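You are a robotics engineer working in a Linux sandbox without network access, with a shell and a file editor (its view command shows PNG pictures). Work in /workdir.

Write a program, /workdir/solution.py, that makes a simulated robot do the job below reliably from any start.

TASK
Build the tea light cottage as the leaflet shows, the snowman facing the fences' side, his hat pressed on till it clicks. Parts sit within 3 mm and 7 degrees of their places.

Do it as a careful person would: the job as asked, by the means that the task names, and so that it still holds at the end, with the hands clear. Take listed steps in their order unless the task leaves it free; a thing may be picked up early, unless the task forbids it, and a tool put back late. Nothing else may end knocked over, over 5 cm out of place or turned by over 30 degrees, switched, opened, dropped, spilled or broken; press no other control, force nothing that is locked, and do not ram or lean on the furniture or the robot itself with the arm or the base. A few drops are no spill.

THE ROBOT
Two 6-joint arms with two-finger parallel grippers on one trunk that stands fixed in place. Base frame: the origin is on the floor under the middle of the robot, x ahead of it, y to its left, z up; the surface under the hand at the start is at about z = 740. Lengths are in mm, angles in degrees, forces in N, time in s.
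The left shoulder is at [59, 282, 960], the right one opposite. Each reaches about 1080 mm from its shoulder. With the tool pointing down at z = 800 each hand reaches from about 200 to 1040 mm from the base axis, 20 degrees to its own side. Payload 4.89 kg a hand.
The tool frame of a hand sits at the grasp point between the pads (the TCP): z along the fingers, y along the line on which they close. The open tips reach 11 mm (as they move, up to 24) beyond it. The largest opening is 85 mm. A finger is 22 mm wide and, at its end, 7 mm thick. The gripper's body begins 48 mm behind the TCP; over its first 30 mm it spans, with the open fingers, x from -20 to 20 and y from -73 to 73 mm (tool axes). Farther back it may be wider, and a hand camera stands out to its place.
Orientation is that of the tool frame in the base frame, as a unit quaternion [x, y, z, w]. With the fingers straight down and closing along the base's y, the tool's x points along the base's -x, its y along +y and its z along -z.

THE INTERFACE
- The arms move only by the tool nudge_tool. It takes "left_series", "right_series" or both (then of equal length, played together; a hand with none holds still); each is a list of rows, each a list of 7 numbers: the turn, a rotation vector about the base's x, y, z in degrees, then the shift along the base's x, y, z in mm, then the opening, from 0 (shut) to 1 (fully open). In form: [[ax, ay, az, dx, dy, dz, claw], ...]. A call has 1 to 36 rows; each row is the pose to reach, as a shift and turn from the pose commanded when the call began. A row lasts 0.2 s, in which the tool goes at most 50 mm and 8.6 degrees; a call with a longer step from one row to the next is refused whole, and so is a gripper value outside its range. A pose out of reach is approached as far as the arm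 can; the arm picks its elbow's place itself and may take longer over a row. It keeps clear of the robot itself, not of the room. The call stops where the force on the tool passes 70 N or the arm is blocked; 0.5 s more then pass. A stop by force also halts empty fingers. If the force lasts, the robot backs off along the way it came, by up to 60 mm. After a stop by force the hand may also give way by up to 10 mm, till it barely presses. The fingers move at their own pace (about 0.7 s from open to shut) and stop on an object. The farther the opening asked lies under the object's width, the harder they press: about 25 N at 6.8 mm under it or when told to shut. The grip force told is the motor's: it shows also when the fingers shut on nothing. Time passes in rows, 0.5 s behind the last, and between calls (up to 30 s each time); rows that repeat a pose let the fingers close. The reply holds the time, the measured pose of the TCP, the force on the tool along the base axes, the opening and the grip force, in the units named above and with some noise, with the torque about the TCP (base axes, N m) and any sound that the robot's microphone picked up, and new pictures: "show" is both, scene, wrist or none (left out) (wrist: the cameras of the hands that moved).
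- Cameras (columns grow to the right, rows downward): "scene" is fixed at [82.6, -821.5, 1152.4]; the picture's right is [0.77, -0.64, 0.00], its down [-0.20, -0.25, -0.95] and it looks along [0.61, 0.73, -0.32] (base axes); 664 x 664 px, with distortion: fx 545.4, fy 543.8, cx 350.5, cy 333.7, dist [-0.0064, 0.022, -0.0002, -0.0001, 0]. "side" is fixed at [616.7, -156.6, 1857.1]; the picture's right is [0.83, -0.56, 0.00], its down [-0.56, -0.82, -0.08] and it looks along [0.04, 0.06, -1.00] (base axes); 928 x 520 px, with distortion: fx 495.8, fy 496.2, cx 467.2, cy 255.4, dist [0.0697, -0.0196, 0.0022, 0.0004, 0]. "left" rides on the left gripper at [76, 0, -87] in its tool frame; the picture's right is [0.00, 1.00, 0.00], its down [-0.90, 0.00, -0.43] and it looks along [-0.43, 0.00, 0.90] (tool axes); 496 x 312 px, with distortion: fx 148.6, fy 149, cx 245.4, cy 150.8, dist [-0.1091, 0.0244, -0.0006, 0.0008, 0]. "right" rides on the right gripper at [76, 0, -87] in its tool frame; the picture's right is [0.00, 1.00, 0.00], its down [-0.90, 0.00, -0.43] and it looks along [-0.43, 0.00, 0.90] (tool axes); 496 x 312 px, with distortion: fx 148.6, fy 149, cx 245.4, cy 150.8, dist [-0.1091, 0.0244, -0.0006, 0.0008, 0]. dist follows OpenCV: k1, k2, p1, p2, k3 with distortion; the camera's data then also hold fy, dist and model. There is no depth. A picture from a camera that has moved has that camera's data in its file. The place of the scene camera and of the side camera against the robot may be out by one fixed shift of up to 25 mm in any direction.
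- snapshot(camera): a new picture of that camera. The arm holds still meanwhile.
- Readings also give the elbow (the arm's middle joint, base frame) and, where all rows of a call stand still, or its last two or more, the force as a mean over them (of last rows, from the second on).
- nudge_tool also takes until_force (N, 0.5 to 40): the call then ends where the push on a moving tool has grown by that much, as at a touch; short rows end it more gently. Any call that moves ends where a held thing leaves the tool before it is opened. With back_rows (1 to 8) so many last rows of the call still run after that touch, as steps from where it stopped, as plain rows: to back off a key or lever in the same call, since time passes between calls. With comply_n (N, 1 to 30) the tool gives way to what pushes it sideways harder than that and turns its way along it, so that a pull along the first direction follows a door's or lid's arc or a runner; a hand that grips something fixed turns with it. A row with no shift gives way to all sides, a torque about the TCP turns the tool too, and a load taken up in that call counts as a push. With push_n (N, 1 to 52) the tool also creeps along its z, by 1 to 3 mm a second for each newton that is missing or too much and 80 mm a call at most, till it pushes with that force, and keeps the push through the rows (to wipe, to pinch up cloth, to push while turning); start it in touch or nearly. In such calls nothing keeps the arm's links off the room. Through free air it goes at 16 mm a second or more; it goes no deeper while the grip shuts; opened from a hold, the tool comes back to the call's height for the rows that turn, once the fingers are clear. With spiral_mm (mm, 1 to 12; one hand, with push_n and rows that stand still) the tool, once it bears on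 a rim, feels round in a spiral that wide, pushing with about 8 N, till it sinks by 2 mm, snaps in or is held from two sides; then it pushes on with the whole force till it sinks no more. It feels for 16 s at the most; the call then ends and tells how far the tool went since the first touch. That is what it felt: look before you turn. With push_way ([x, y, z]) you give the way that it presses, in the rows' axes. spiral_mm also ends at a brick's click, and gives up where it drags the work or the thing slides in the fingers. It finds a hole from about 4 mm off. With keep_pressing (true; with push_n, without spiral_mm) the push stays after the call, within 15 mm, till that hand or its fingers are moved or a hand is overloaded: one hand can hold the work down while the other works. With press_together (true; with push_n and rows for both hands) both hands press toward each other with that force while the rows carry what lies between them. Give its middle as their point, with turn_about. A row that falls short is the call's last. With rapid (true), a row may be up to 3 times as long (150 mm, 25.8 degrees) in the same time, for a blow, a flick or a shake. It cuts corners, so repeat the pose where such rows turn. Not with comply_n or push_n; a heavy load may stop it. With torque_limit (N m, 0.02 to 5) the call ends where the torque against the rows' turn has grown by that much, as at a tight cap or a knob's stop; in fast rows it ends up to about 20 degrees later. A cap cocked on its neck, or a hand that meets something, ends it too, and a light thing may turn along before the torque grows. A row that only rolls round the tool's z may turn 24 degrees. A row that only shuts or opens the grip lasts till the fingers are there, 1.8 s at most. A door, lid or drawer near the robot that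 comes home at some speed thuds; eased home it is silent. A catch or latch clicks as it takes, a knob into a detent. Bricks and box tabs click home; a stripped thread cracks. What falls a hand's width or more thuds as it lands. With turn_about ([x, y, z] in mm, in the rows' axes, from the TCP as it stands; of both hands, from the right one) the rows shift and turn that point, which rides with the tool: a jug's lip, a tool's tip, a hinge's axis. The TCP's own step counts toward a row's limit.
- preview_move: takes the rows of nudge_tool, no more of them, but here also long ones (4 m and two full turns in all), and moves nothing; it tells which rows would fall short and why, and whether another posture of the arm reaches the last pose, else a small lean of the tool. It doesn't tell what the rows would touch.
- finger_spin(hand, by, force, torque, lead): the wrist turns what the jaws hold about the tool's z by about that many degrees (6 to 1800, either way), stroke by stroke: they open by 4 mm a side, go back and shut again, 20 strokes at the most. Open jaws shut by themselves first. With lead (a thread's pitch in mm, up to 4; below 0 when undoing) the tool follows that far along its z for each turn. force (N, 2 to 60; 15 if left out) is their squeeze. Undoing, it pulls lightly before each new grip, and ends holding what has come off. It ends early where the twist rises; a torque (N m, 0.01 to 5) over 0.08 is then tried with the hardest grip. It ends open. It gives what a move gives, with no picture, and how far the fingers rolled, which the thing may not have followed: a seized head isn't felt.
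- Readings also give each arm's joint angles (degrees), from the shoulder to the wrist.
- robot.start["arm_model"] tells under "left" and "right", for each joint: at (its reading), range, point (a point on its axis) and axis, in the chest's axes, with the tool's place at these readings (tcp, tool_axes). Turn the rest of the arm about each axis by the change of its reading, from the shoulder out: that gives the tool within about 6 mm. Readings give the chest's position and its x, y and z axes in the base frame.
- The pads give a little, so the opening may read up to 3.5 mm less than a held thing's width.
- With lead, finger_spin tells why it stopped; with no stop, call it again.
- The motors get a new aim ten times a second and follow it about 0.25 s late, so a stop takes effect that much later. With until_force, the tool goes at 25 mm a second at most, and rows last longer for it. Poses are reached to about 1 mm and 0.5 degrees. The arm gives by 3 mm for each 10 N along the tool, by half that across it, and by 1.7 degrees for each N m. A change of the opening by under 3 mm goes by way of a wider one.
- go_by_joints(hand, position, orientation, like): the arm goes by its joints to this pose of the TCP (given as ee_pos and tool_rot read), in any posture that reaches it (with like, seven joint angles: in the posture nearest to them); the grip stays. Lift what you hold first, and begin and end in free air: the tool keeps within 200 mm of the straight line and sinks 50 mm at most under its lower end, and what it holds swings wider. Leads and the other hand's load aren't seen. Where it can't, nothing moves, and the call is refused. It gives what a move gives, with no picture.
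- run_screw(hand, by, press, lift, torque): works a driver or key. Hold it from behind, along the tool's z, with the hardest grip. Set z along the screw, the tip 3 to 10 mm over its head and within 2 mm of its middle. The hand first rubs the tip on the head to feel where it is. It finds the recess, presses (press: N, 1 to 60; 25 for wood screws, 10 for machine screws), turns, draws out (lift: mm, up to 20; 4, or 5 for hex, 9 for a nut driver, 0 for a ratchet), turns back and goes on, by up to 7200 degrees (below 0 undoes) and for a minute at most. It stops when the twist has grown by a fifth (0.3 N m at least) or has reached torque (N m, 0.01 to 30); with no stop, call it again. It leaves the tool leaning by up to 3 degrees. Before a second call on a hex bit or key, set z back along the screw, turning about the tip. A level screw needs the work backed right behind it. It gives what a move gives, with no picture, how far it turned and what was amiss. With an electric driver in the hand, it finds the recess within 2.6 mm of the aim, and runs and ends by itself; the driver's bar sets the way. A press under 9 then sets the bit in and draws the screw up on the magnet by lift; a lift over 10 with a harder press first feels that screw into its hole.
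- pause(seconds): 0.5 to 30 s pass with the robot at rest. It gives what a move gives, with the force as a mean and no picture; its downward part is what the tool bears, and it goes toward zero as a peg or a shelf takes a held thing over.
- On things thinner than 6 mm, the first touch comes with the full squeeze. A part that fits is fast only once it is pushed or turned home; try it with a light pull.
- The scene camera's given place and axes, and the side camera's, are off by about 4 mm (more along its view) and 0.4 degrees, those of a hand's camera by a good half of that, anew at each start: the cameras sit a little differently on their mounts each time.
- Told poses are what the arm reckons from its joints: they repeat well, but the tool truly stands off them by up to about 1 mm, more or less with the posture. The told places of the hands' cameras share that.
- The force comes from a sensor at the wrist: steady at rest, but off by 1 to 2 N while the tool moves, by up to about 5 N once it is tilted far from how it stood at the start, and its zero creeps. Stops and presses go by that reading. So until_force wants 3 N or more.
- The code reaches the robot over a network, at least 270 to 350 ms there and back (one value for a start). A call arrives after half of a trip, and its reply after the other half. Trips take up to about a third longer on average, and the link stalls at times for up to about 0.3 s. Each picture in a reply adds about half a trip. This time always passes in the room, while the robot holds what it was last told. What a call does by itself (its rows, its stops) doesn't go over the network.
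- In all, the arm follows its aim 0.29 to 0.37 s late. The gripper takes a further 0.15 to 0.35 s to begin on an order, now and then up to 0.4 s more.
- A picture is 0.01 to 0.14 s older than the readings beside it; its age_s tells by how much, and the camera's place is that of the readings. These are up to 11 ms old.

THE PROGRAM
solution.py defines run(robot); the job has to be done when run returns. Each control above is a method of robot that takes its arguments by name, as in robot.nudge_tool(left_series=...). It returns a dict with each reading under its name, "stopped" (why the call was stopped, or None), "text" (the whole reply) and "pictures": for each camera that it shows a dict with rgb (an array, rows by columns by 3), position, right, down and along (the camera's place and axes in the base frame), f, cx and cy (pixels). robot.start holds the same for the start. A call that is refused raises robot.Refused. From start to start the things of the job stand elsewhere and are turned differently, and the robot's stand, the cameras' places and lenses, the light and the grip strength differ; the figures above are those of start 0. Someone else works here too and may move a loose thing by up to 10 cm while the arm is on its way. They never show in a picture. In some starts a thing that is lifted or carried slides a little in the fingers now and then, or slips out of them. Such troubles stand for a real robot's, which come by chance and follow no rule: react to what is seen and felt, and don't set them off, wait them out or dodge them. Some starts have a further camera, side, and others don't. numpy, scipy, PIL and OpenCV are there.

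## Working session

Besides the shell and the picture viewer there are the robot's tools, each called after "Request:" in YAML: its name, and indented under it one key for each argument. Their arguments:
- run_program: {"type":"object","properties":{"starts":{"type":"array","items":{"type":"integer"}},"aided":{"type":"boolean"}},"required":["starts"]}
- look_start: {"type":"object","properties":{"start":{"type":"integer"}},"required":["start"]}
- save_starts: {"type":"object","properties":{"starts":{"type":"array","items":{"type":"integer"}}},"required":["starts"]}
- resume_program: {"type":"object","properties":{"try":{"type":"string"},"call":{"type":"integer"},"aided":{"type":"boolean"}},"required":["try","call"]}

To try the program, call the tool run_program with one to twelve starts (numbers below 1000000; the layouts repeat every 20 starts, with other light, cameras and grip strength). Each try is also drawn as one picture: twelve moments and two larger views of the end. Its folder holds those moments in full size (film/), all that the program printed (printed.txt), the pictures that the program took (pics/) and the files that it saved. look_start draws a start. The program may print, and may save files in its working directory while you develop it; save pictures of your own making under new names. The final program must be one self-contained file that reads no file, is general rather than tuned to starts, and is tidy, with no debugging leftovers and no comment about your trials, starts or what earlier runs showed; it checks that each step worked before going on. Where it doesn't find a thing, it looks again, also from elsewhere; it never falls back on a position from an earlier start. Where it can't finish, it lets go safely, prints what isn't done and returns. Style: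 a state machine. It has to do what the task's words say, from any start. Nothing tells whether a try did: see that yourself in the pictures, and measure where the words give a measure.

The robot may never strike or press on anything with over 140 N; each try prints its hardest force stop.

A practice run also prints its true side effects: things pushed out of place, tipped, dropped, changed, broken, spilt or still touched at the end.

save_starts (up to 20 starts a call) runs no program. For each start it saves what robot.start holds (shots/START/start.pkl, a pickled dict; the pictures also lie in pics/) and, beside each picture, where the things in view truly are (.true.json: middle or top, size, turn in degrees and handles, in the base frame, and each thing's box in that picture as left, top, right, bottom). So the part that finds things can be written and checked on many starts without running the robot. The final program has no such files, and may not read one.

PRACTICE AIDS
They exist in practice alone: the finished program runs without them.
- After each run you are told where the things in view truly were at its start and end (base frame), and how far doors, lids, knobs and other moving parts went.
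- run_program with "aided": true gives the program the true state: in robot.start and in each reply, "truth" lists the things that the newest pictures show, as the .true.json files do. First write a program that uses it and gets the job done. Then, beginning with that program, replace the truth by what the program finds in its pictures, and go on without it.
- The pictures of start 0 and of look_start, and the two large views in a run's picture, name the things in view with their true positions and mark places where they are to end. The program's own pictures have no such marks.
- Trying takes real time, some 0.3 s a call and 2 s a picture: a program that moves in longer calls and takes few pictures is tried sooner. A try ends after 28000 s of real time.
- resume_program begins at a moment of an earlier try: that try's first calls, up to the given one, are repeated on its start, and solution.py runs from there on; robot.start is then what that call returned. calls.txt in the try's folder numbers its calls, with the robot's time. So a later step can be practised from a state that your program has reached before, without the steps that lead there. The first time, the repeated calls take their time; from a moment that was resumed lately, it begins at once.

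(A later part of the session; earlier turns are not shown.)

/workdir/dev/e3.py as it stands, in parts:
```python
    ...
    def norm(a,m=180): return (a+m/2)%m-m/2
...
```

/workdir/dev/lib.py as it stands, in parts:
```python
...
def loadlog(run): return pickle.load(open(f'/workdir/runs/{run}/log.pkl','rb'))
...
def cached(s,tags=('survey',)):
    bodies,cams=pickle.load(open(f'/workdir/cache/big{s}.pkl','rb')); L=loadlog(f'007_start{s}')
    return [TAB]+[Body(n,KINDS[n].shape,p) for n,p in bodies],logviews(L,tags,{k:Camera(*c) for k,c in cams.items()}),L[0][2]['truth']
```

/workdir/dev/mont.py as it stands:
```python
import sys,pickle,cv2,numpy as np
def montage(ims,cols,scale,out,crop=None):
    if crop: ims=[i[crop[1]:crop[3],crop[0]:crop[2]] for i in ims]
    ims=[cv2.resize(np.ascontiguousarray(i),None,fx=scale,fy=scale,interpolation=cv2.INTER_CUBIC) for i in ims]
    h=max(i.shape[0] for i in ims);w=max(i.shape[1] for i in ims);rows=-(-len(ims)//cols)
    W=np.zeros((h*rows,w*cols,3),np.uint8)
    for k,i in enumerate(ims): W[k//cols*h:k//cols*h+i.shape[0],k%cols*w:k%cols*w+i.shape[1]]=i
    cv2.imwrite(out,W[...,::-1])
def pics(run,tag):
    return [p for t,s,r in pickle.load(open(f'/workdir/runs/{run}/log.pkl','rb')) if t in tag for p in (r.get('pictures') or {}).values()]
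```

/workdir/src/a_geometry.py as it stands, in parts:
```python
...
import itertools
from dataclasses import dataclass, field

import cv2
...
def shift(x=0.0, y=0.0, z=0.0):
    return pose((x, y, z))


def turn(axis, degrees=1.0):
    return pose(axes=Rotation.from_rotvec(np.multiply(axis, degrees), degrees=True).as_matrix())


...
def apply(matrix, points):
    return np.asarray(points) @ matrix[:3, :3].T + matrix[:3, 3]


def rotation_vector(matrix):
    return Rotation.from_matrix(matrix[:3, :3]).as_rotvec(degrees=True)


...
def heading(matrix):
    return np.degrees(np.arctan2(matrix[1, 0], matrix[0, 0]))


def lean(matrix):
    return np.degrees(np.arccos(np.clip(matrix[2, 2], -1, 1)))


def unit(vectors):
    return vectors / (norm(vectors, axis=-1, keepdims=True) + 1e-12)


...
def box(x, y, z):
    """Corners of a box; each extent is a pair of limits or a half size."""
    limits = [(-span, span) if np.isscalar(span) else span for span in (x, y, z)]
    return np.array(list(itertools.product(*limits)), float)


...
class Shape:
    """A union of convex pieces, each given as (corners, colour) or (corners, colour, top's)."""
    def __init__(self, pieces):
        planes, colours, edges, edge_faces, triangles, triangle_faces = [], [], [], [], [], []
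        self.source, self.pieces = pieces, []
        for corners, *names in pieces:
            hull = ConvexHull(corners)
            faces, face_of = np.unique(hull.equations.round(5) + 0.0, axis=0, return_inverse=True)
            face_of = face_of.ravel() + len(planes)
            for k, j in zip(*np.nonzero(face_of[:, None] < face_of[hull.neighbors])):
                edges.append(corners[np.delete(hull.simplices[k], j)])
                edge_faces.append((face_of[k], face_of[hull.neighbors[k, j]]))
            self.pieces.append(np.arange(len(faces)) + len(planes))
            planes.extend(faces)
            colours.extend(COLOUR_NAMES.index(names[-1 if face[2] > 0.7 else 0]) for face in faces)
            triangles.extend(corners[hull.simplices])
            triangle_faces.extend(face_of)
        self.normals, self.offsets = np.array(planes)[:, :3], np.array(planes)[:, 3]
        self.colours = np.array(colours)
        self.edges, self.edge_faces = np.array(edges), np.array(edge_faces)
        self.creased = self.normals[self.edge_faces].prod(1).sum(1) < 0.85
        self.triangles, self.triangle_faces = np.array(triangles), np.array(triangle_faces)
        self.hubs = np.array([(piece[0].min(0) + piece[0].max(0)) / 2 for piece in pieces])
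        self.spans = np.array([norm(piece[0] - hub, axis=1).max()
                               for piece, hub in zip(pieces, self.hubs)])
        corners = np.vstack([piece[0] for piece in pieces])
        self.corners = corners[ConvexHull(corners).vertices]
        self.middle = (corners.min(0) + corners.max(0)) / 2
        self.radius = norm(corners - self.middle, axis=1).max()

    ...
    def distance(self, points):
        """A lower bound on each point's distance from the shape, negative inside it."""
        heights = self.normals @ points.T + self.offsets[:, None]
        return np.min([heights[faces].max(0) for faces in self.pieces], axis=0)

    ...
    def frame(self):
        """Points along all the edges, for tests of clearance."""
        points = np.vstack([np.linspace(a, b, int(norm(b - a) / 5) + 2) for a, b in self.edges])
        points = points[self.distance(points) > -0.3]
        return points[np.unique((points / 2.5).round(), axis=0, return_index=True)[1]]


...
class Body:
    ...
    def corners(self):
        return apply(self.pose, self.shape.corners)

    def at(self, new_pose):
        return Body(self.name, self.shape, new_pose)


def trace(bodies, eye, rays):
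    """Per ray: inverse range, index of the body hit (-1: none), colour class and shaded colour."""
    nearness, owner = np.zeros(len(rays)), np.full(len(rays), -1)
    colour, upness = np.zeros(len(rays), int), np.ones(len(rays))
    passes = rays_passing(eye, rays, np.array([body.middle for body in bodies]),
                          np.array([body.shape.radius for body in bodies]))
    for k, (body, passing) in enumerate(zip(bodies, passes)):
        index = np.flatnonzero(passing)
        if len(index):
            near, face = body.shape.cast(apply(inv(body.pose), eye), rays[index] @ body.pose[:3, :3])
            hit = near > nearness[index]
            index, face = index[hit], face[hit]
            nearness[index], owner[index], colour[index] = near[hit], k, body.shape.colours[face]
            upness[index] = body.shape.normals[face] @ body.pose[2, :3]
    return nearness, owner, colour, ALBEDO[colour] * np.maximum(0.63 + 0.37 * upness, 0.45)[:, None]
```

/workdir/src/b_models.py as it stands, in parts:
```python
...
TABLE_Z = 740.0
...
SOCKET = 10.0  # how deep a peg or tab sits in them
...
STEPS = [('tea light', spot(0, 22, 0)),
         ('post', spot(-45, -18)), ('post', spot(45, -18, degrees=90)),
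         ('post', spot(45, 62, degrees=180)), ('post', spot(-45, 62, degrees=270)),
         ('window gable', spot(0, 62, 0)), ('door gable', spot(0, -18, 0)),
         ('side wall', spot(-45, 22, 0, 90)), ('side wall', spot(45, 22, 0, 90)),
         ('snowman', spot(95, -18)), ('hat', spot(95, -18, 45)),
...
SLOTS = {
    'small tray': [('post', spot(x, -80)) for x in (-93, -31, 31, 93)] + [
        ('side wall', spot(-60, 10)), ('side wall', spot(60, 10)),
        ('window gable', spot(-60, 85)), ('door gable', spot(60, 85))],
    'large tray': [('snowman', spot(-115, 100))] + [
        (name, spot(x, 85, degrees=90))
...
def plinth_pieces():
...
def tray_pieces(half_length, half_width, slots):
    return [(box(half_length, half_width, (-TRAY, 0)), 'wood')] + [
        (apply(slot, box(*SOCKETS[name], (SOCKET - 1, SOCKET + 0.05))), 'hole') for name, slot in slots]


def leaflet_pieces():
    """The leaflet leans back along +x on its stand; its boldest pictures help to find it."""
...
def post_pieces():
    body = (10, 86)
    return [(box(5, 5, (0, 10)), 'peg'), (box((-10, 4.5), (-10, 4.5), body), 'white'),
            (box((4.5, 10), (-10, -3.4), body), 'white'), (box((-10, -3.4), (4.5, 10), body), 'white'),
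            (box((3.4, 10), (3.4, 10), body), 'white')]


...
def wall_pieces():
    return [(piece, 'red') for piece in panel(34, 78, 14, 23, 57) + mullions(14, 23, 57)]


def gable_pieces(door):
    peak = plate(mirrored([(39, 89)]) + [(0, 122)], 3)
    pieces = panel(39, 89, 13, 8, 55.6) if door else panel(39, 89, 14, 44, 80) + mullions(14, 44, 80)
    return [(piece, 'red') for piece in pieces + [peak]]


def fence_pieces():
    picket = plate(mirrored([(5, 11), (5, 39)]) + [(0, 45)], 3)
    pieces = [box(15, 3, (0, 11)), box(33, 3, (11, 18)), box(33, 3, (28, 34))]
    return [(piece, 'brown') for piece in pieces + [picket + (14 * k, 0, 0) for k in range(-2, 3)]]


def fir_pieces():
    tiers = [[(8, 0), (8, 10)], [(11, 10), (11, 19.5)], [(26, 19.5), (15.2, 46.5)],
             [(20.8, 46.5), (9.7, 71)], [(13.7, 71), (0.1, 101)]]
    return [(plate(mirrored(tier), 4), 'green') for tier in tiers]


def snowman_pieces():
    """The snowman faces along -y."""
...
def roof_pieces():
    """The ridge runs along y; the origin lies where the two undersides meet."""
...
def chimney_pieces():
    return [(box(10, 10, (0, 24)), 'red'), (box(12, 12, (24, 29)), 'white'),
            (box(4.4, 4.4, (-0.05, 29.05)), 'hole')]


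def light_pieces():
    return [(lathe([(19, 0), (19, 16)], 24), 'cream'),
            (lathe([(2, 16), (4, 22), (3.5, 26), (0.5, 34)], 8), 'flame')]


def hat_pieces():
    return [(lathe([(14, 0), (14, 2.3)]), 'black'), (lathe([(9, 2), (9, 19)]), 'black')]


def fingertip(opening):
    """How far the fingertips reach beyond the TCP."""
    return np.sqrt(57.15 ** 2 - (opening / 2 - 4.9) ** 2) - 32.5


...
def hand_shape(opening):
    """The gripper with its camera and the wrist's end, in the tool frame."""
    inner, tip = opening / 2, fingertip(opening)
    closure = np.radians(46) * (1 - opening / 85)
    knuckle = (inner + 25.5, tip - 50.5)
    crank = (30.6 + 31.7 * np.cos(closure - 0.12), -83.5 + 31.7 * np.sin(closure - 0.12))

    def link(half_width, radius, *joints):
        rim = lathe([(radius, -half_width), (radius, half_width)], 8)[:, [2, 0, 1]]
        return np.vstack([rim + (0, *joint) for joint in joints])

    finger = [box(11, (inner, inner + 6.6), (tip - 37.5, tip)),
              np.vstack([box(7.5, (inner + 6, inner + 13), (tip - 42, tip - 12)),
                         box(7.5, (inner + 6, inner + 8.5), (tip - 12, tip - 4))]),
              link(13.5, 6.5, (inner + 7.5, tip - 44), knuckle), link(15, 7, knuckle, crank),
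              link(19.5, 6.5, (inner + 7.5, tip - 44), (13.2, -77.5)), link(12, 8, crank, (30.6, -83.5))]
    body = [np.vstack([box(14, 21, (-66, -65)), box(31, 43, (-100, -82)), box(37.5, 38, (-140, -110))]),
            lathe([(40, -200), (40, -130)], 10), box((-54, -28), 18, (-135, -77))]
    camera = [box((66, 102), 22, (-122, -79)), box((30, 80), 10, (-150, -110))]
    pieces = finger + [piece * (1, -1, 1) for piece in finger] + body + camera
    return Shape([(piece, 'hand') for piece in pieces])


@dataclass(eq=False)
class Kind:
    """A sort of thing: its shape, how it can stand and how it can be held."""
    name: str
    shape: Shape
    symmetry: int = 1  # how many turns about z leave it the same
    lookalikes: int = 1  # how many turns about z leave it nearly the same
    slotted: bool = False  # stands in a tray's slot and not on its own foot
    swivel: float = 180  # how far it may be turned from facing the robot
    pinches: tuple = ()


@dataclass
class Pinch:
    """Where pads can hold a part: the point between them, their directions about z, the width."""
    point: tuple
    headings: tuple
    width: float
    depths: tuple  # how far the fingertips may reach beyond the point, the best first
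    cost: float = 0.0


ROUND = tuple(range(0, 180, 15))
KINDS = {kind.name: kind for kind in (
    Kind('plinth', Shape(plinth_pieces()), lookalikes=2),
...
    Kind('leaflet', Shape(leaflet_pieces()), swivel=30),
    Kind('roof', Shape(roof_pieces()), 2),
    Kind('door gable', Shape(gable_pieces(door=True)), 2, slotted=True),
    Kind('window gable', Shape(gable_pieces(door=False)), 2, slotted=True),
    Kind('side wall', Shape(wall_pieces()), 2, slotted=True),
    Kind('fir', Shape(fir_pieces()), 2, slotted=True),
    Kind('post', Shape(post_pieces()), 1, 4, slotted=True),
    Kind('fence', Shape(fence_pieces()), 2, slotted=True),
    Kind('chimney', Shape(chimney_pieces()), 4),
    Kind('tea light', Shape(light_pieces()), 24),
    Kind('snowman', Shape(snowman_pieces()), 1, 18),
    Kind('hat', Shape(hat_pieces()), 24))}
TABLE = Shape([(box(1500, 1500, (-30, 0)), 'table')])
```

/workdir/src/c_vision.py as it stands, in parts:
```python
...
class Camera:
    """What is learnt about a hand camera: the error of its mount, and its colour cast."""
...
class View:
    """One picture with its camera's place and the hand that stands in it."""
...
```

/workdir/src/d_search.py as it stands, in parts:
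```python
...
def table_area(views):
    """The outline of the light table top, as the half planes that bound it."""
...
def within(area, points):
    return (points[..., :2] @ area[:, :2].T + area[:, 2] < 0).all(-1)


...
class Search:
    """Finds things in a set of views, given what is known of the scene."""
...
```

```bash
cd /workdir; python3 - <<'E'
p='src/a_geometry.py'; s=open(p).read()
s=s.replace("""        self.middle = (corners.min(0) + corners.max(0)) / 2
""","""        self.middle, self.half = (corners.min(0) + corners.max(0)) / 2, np.ptp(corners, axis=0) / 2
""")
s=s.replace("""np.vstack([np.linspace(a, b, int(norm(b - a) / 5) + 2) for a, b in self.edges])""","""np.vstack([np.linspace(a, b, min(int(norm(b - a) / 5), 40) + 2) for a, b in self.edges])""")
s=s.replace("from dataclasses import dataclass, field\n","from dataclasses import dataclass, field, replace\nfrom enum import Enum, auto\n")
s=s.replace('''def trace(bodies, eye, rays):''','''def gap(body, obstacles, enough=15.0):
    """A lower bound on the body's distance from the obstacles, up to what is enough."""
    middle = body.middle
    for other in obstacles:
        if enough > -3 and norm(other.middle - middle) < body.shape.radius + other.shape.radius + enough:
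            for first, second in ((body, other), (other, body)):
                points = apply(inv(second.pose) @ first.pose, first.shape.frame)
                near = (np.abs(points - second.shape.middle) < second.shape.half + enough).all(1)
                if near.any():
                    enough = min(enough, second.shape.distance(points[near]).min())
    return enough


def trace(bodies, eye, rays):''')
open(p,'w').write(s)

p='src/b_models.py'; s=open(p).read()
a=s.index('@dataclass(eq=False)\nclass Kind')
s=s[:a]+'''@dataclass
class Pinch:
    """Where pads can hold a part: the point between them, their directions about z, the width."""
    point: tuple
    headings: tuple
    width: float
    depths: tuple  # how far the fingertips may reach beyond the point, the best first
    cost: float = 0.0


@dataclass(eq=False)
class Kind:
    """A sort of thing: its shape, how it can stand and how it can be held."""
    name: str
    shape: Shape
    symmetry: int = 1  # how many turns about z leave it the same
    lookalikes: int = 1  # how many turns about z leave it nearly the same
    swivel: float = 180  # how far it may be turned from facing the robot
    slotted: bool = False  # comes in a tray's slot
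    entry: float = 0.0  # how far above its place it meets what guides it there
    pinches: tuple = ()


FLAT, EDGE, SQUARE, ROUND = (0,), (90,), (0, 90), tuple(range(0, 180, 15))
GABLE_PINCHES = (Pinch((0, 0, 104), FLAT, 6, (14, 8)), Pinch((0, 0, 72), EDGE, 78, (3, -3, -6), 3))
KINDS = {kind.name: kind for kind in (
    Kind('plinth', Shape(plinth_pieces()), lookalikes=2),
    Kind('large tray', Shape(tray_pieces(140, 135, SLOTS['large tray'])), lookalikes=4),
    Kind('small tray', Shape(tray_pieces(125, 125, SLOTS['small tray'])), lookalikes=4),
    Kind('leaflet', Shape(leaflet_pieces()), swivel=30),
    Kind('tea light', Shape(light_pieces()), 24, entry=5,
         pinches=(Pinch((0, 0, 11), ROUND, 38, (3, 0, -3)),)),
    Kind('post', Shape(post_pieces()), lookalikes=4, slotted=True, entry=SOCKET,
         pinches=(Pinch((0, 0, 72), SQUARE, 20, (12, 6, 0)), Pinch((0, 0, 45), SQUARE, 20, (6, 0), 2))),
    Kind('window gable', Shape(gable_pieces(door=False)), 2, slotted=True, entry=76, pinches=GABLE_PINCHES),
    Kind('door gable', Shape(gable_pieces(door=True)), 2, slotted=True, entry=76, pinches=GABLE_PINCHES),
    Kind('side wall', Shape(wall_pieces()), 2, slotted=True, entry=76,
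         pinches=(Pinch((0, 0, 68), FLAT, 6, (10, 5)), Pinch((0, 0, 58), EDGE, 68, (3, -3, -6), 3))),
    Kind('snowman', Shape(snowman_pieces()), lookalikes=18, entry=SOCKET,
         pinches=(Pinch((0, 0, 24), ROUND[3:-2], 32, (7, 3)), Pinch((0, 0, 47), ROUND[4:-3], 23, (5, 2), 1))),
    Kind('hat', Shape(hat_pieces()), 24, entry=7.5, pinches=(Pinch((0, 0, 12), ROUND, 18, (7, 3, -1)),)),
    Kind('roof', Shape(roof_pieces()), 2, entry=16,
         pinches=tuple(Pinch((0, y, 9), EDGE, 14, (6, 3, 0), abs(y) / 20) for y in (0, -25, 25))),
    Kind('chimney', Shape(chimney_pieces()), 4, entry=12.5,
         pinches=(Pinch((0, 0, 22), SQUARE, 24, (10, 5, 0)),)),
    Kind('fir', Shape(fir_pieces()), 2, slotted=True, entry=SOCKET,
         pinches=(Pinch((0, 0, 72), FLAT, 8, (12, 5)), Pinch((0, 0, 46.5), EDGE, 41.6, (3, -2, -5), 3))),
    Kind('fence', Shape(fence_pieces()), 2, slotted=True, entry=SOCKET,
         pinches=(*(Pinch((x, 0, 33), FLAT, 6, (12, 6), abs(x) / 28) for x in (0, -14, 14)),
                  Pinch((0, 0, 30), EDGE, 66, (3, -3, -6), 3))))}
TABLE = Shape([(box(1500, 1500, (-30, 0)), 'table')])
'''
s=s.replace("def fingertip(opening):","OPEN = 85  # the gripper's largest opening\n\n\ndef fingertip(opening):").replace("(1 - opening / 85)","(1 - opening / OPEN)")
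open(p,'w').write(s)
E
cat > src/e_arm.py <<'E'


# -------------------------------------------------------------------------------------- arms

DOWN = turn(Y, 180)
CAMERA_AT = (76, 0, -87)
PARKING = {'left': (430, 290, 1050), 'right': (430, -400, 1050)}


class Trouble(Exception):
    """A move could not be planned, or it did not go as planned."""


class Dropped(Trouble):
    """The held part has left the fingers."""


def tool_pose(state):
    """The pose for a position, a tilt about x and y, and a turn about the vertical."""
    return pose(state[:3]) @ turn((*state[3:5], 0)) @ turn(Z, state[5]) @ DOWN


def tool_state(tool):
    tilt = unit(np.cross(-Z, tool[:3, 2])) * lean(tool @ DOWN)
    return np.r_[tool[:3, 3], tilt[:2], heading(turn(-tilt) @ tool @ DOWN)]


def leg(start, end, step=30.0):
    """The poses on the way from one tool state to another."""
    count = max(norm((end - start)[:3]) / step, (norm((end - start)[3:5]) + abs(end - start)[5]) / 7.5)
    return [tool_pose(state) for state in np.linspace(start, end, int(count + 0.99) + 1)[1:]]


def hand_at(tool, opening):
    return Body('hand', hand_shape(int(np.clip(round(opening), 0, OPEN))), tool)


@dataclass
class Posture:
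    stretch: float  # from the shoulder to the wrist's first joint
    roll: float  # the angle of the last joint
    joints: np.ndarray  # the middles of the wrist's three joints, and a point of the forearm


class Arm:
    """One arm: what it has been told, what it reads, what it holds and how it gets somewhere."""

    def __init__(self, robot, side):
        self.robot, self.side, self.camera = robot, side, Camera()
        self.shoulder = np.add(robot.start['chest position'], robot.start['arm_model'][side]['point'][0])
        self.parking = pose(PARKING[side]) @ DOWN
        self.load = self.grip = None
        self.read(robot.start)
        self.aim, self.opening = self.tool, min(self.width, OPEN)

    def read(self, reply):
        self.reply = reply
        self.tool = pose(reply[f'{self.side}_ee_pos'],
                         Rotation.from_quat(reply[f'{self.side}_tool_rot']).as_matrix())
        self.width = reply[f'{self.side}_width']
        if self.load:
            self.load.pose = self.tool @ inv(self.grip)

    def hold(self, body):
        self.load, self.grip, self.held_width = body, inv(body.pose) @ self.tool, self.width

    def posture(self, tool, slack=0.0):
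        """How the arm stands with the tool there; None if that is near or beyond its limits."""
        wrist = tool[:3, 3] - 242 * tool[:3, 2]
        (x, y, _), offset = wrist - self.shoulder, -134 * np.sign(self.shoulder[1])
        if np.hypot(x, y) < 260 - slack:
            return None
        bearing = np.arctan2(y, x) - np.arcsin(offset / np.hypot(x, y))
        left = np.array([-np.sin(bearing), np.cos(bearing), 0])
        link = np.cross(tool[:3, 2], left)
        if norm(link) < 0.45 - slack / 100:
            return None
        link = unit(link)
        roll = np.degrees(np.arctan2(link @ tool[:3, 1], -link @ tool[:3, 0]))
        first = wrist - 100 * link - offset * left
        stretch = norm(first - self.shoulder)
        if stretch > 800 + slack or abs(roll) > 163 + slack:
            return None
        forearm = first + 0.3 * (self.shoulder - first)
        return Posture(stretch, roll, np.array([wrist, wrist - 100 * link, first, forearm]))

    def room(self, tool, opening, obstacles, enough=15.0):
        """The free space round the hand and the wrist at a pose; below zero if out of reach."""
        posture = self.posture(tool, 10)
        if posture is None:
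            return -100.0
        for body in obstacles:
            if norm(posture.joints - body.middle, axis=1).min() < body.shape.radius + 80:
                enough = min(enough, body.shape.distance(apply(inv(body.pose), posture.joints)).min() - 58)
        return gap(hand_at(tool, opening), obstacles, enough)

    def clear(self, poses, obstacles, margin):
        """Whether the hand and its load keep the margin at all these poses."""
        opening = self.width if self.load else self.opening
        return all(self.room(tool, opening, obstacles, margin) >= margin
                   and (not self.load or gap(self.load.at(tool @ inv(self.grip)), obstacles, margin) >= margin)
                   for tool in poses)

    def route(self, goal, obstacles):
        """The lowest free way to the goal: up, across and down."""
        obstacles = [body for body in obstacles if body is not self.load]
        start, end = tool_state(self.aim), tool_state(goal)
        spin = (end[5] - start[5] + 180) % 360 - 180
        detours = sorted(itertools.product((0, 25, 50, 80, 120, 170), (0, 70, 150)), key=sum)
        for (margin, narrows), (rise, inset), way in itertools.product(
                ((14, 3), (6, 0)), detours, (spin, spin - np.copysign(360, spin))):
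            end[5] = start[5] + way
            up, over = (np.r_[state[:2] + inset * unit(self.shoulder[:2] - state[:2]),
                              max(start[2], end[2]) + rise, state[3:]] for state in (start, end))
            legs = leg(start, up), leg(up, over), leg(over, end)
            postures = [self.posture(tool, 10) for tool in itertools.chain(*legs)]
            if (all(postures) and all(abs(a.roll - b.roll) < 90 for a, b in zip(postures, postures[1:]))
                    and self.clear(legs[0][-1:] + leg(up, over, 20), obstacles, margin)
                    and self.clear(legs[0] + legs[2], obstacles, narrows)):
                return sum(legs, [])
        raise Trouble(f'the {self.side} arm finds no free way')

    def send(self, poses, opening=None, look=False, **options):
        """One call along the poses; an opening is taken up at the end. Returns why it stopped."""
        openings = [self.opening] * len(poses)
        if opening is not None:
            self.opening = min(opening, OPEN)
        extra = (opening is not None) + 2 * look + (not poses)
        poses, openings = poses + ([self.aim] + poses)[-1:] * extra, openings + [self.opening] * extra
        rows = [[*rotation_vector(tool @ inv(self.aim)), *(tool - self.aim)[:3, 3], width / OPEN]
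                for tool, width in zip(poses, openings)]
        if look:
            options['show'] = 'wrist'
        self.read(self.robot.nudge_tool(**{f'{self.side}_series': np.array(rows).tolist()}, **options))
        stopped, way = self.reply['stopped'], unit((poses[-1] - self.aim)[:3, 3])
        self.aim = poses[-1]
        if stopped and 'until_force' in options:
            self.aim = pose(way * (way @ (self.tool - self.aim)[:3, 3])) @ self.aim
        if 'push_n' in options or (stopped and norm((self.tool - self.aim)[:3, 3]) > 2):
            self.aim = self.tool
        if self.load and self.width < min(self.held_width / 2, self.held_width - 3):
            raise Dropped(f'the {self.load.name} has slipped out of the fingers')
        return stopped

    def follow(self, poses, opening=None, look=False):
        """Goes along the poses through free air; with look, it returns the view from the end."""
        while True:
            now, poses = poses[:20], poses[20:]
            stopped = self.send(now) if poses else self.send(now, opening, look)
            if stopped:
                raise Trouble(stopped)
            if not poses:
                return self.view() if look else None

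    def line(self, goal, step=30.0):
        start, end = tool_state(self.aim), tool_state(goal)
        end[5] = start[5] + (end[5] - start[5] + 180) % 360 - 180
        return leg(start, end, step)

    def view(self):
        return View(self.reply['pictures'][self.side], self.camera, hand_at(self.tool, self.width))

    def vantage(self, tool, obstacles):
        """The pose, or one a little above or nearer, at which the open hand is well clear."""
        inward = unit((self.shoulder - tool[:3, 3]) * (1, 1, 0))
        for rise, inset in sorted(itertools.product((0, 25, 50, 90), (0, 35, 80)), key=sum):
            trial = pose(rise * Z + inset * inward) @ tool
            if self.posture(trial) and self.room(trial, OPEN, obstacles, 10) >= 10:
                return trial
        return None
E
cat > src/f_plan.py <<'E'


# ---------------------------------------------------------------------------------- planning

HOVER, POISE = 35.0, 6.0  # heights over its entry at which a held part is looked at
APPROACH, RELEASE = 12.0, 8.0  # how much wider than a part the fingers come and go
BACK_OFF = 45.0


@dataclass(eq=False)
class Place:
    """Where a part is to go: its pose on a carrier, and the height at which it enters there."""
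    carrier: Body
    offset: np.ndarray
    entry: float
    final: bool = False
    aside: np.ndarray = field(default_factory=lambda: np.zeros(3))  # the side it comes from

    @property
    def pose(self):
        return self.carrier.pose @ self.offset

    def above(self, height):
        """The part's pose at a height over its entry."""
        aside = self.carrier.pose[:3, :3] @ self.aside * (height > POISE)
        return pose(aside + (self.entry + height) * Z) @ self.pose


@dataclass(eq=False)
class Move:
    """How a part gets to a place: the arm, the tool's pose on the part and the width held."""
    part: Body
    place: Place
    arm: Arm
    grip: np.ndarray
    width: float
    cost: float


@functools.lru_cache(maxsize=None)
def grips(name):
    """All tool poses on a part, with the width and the cost of each."""
    options = [(pose(pinch.point) @ turn(Z, direction + flip) @ DOWN @ turn(Y, pitch)
                @ shift(z=depth - fingertip(pinch.width)), pinch.width, pinch.cost + 0.5 * rank)
               for pinch in KINDS[name].pinches
               for direction, flip, pitch, (rank, depth) in itertools.product(
                   pinch.headings, (0, 180), range(-180, 180, 15), enumerate(pinch.depths))]
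    return [np.array(values) for values in zip(*options)]


def slant(tools):
    return np.degrees(np.arccos(np.clip(-tools[..., 2, 2], -1, 1)))


def station_cost(arm, tool, width, spare, lifted, obstacles):
    """The cost of taking or leaving a part with the tool there; infinite if it can't be done."""
    path = [tool @ shift(z=-BACK_OFF * k / 2) for k in range(3)]
    if slant(tool) > 5:
        path += [shift(z=BACK_OFF * k / 2) @ tool for k in (1, 2)]
    postures = [arm.posture(step) for step in path + [lifted]]
    if not all(postures):
        return np.inf
    opening = min(width + spare, OPEN)
    room = arm.room(tool, width, obstacles, 6.0)
    for step in path + [lifted]:
        room = arm.room(step, opening, obstacles, room) if room >= 1 else room
    if room < 1:
        return np.inf
    stretch, roll = (max(abs(getattr(posture, name)) for posture in postures) for name in ('stretch', 'roll'))
    return 0.3 * (6 - room) + max(stretch - 760, 0) / 60 + max(roll - 135, 0) / 40


def plan_move(part, place, arms, obstacles, budget=np.inf):
    """The cheapest way to bring a part to a place in one grip, or None."""
    kind = KINDS[part.name]
    frames, widths, costs = grips(part.name)
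    others = [body for body in obstacles if body is not part]
    turns = np.array([turn(Z, 360 * k / kind.symmetry) for k in range(kind.symmetry)])
    takes, leaves = part.pose @ frames, (place.pose @ turns)[:, None] @ frames
    base = costs + (slant(takes) / 30) ** 1.5 + (slant(leaves) / 30) ** 1.5
    base[(slant(takes) > 62) | (slant(leaves) > 62)] = np.inf
    spin = (3 - np.einsum('gij,tgij->tg', takes[:, :3, :3], leaves[..., :3, :3])) / 20
    base = np.array([base + spin + (3 - np.einsum('ij,gij->g', arm.aim[:3, :3], takes[:, :3, :3])) / 20
                     + (norm(part.middle - arm.shoulder) + norm(place.pose[:3, 3] - arm.shoulder)) / 1000
                     for arm in arms])
    known, best = {}, None

    def station(arm, tool, width, spare, lift):
        key = (arm.side, spare, *tool.round(1).ravel())
        if key not in known:
            known[key] = station_cost(arm, tool, width, spare, lift @ tool, others)
        return known[key]

    @functools.lru_cache(maxsize=None)
    def fits_round(g):
        return gap(hand_at(part.pose @ frames[g], widths[g] + APPROACH), [part], 1.0) >= 1

    for a, t, g in zip(*np.unravel_index(np.argsort(base, axis=None), base.shape)):
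        cost = base[a, t, g]
        if cost >= budget:
            break
        cost += station(arms[a], takes[g], widths[g], APPROACH, shift(z=BACK_OFF))
        if cost < budget and fits_round(g):
            cost += station(arms[a], leaves[t, g], widths[g], RELEASE, place.above(HOVER) @ inv(place.pose))
            if cost < budget:
                best = Move(part, replace(place, offset=place.offset @ turns[t]), arms[a],
                            frames[g], widths[g], cost)
                budget = cost
    return best
E
cd dev; cat > t18.py <<'E'
from lib import *
class FakeRobot:
    def __init__(s,st): s.start=st
def walls_of(A):
    g=np.mgrid[200:1200:5,-900:900:5].reshape(2,-1).T; p=g[within(A,g)]; far,left=p.max(0)
    return [Body('wall',Shape([(box((0,200),1500,(0,1000)),'table')]),shift(far,0,TABLE_Z)),Body('wall',Shape([(box(1500,(0,200),(0,1000)),'table')]),shift(0,left,TABLE_Z))]
for s in map(int,sys.argv[1:]):
    scene,V,T=cached(s); A=table_area(V); S=Search(V,scene,A)
    for n in ['chimney','hat','tea light','snowman']:
        S.add(S.best(KINDS[n],np.array([shift(z=740),shift(z=756)]),True).body)
    scene=S.scene; W=walls_of(A); arms=[Arm(FakeRobot(loadlog(f'007_start{s}')[0][2]),x) for x in ('right','left')]
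    pl=[b for b in scene if b.name=='plinth'][0]; built=[]; out=[]; t0=time.time()
    for n,off in STEPS:
        place=Place(pl,off,KINDS[n].entry,True,12*unit(np.r_[off[:2,3]-(0,22),0]))
        best=None
        for b in scene:
            if b.name==n and b not in built: best=plan_move(b,place,arms,scene+W,best.cost if best else np.inf) or best
        if not best: out.append(n+' NONE'); b=[b for b in scene if b.name==n and b not in built][0]; b.pose=place.pose; built.append(b); continue
        b=best.part; sl=(slant(b.pose@best.grip),slant(best.place.pose@best.grip))
        out.append(f"{n[:4]}{best.arm.side[0].upper()}{best.cost:.1f}"+(f"/{sl[0]:.0f},{sl[1]:.0f}" if max(sl)>3 else '')+(f" w{best.width:.0f}" if n=='snowman' else ''))
        b.pose=best.place.pose; built.append(b)
    print(s,f'{time.time()-t0:.0f}s',' '.join(out),flush=True)
E
export OMP_NUM_THREADS=1 OPENBLAS_NUM_THREADS=1; python3 t18.py 0 1 2 3 4 5 > /tmp/a.txt 2>&1 & python3 t18.py 6 8 9 14 17 19; wait; cat /tmp/a.txt
```

```text
6 3s tea R1.9 postL1.4 postL1.2 postL1.3 postL1.6 windL1.5 doorL1.5 sideL1.5 sideL1.4 snowR2.4/15,15 w32 hatR1.7 roofR1.6/7,0 chimR1.3 firR1.8 firR1.6 fencR2.1 fencR3.3
8 3s tea R1.9 postL1.3 postL1.4 postL1.7 postL1.5 windL1.7 doorL1.6 sideL1.5 sideL1.6 snowR2.6/15,15 w32 hatL1.9 roofR1.7/6,0 chimR1.3 firR2.0 firR1.6 fencR2.0 fencR3.1
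9 3s tea R1.6 postL1.3 postL1.1 postL1.2 postR1.5 windL1.5 doorL1.5 sideL1.4 sideL1.4 snowR2.2/15,15 w32 hatR1.6 roofR1.4/7,0 chimR1.0 firR1.5 firR1.4 fencR1.9 fencR3.1
14 4s tea R2.0 postL1.2 postL1.3 postL1.6 postL1.5 windL1.4 doorL1.4 sideL1.4 sideL1.5 snowR3.1/15,15 w32 hatR2.1 roofR1.6/10,0 chimR1.2 firR1.5 firR1.5 fencR1.9 fencR3.0
17 5s tea R3.2/38,0 postL1.2 postL1.3 postL1.6 postL1.4 windL1.5 doorL1.5 sideL1.5 sideL1.6 snowR2.7/15,15 w32 hatR1.7 roofR1.7/11,0 chimR1.3 firR1.6 firR1.5 fencR1.9 fencR3.0
19 3s tea R1.8 postL1.6 postL1.4 postL1.2 postL1.4 windL1.5 doorL1.6 sideL1.6 sideL1.5 snowR2.5/15,15 w32 hatL1.9 roofR1.8/10,0 chimR2.3/15,15 firR1.5 firR1.7 fencR2.0 fencR3.3
0 4s tea R2.1 postL1.3 postL1.6 postL1.4 postL1.2 windL1.6 doorL1.7 sideL1.4 sideL1.5 snowR2.8/15,15 w32 hatR2.0 roofR1.6/7,0 chimR1.2 firR1.6 firR2.1 fencR2.0 fencR3.3
1 5s tea R2.0 postL1.3 postL1.4 postL1.7 postL1.5 windL1.6 doorL1.6 sideL1.6 sideL1.7 snowR2.9/15,15 w32 hatR2.0 roofR1.6/7,0 chimL2.5 firL2.7/15,15 firR1.8 fencL2.1 fencR3.3
2 3s tea R1.9 postL1.3 postL1.4 postR1.9 postL1.5 windL2.0 doorL1.6 sideL1.6 sideL1.8 snowR2.4/15,15 w32 hatR1.8 roofR1.6 chimR1.4 firR1.7 firR1.6 fencR2.0 fencR3.1
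3 4s tea R1.9 postL1.3 postL1.2 postL1.4 postL1.6 windL1.6 doorL1.6 sideL1.5 sideL1.4 snowR2.9/15,15 w32 hatR4.4/14,30 roofR1.7 chimR1.4 firL2.9/15,15 firR2.1 fencL2.2 fencL3.4
4 4s tea R1.9 postL1.2 postL1.4 postL1.7 postL1.5 windL1.6 doorL1.5 sideL1.5 sideL1.6 snowR2.4/15,15 w32 hatR1.8 roofR1.5/7,0 chimR1.2 firR1.6 firR1.5 fencR1.9 fencR3.0
5 3s tea R1.9 postL1.2 postL1.4 postL1.2 postL1.1 windL1.4 doorL1.5 sideL1.2 sideL1.3 snowR2.6/15,15 w32 hatR2.8 roofR1.6/7,0 chimR1.2 firR1.5 firR2.0 fencR1.8 fencR3.2
```

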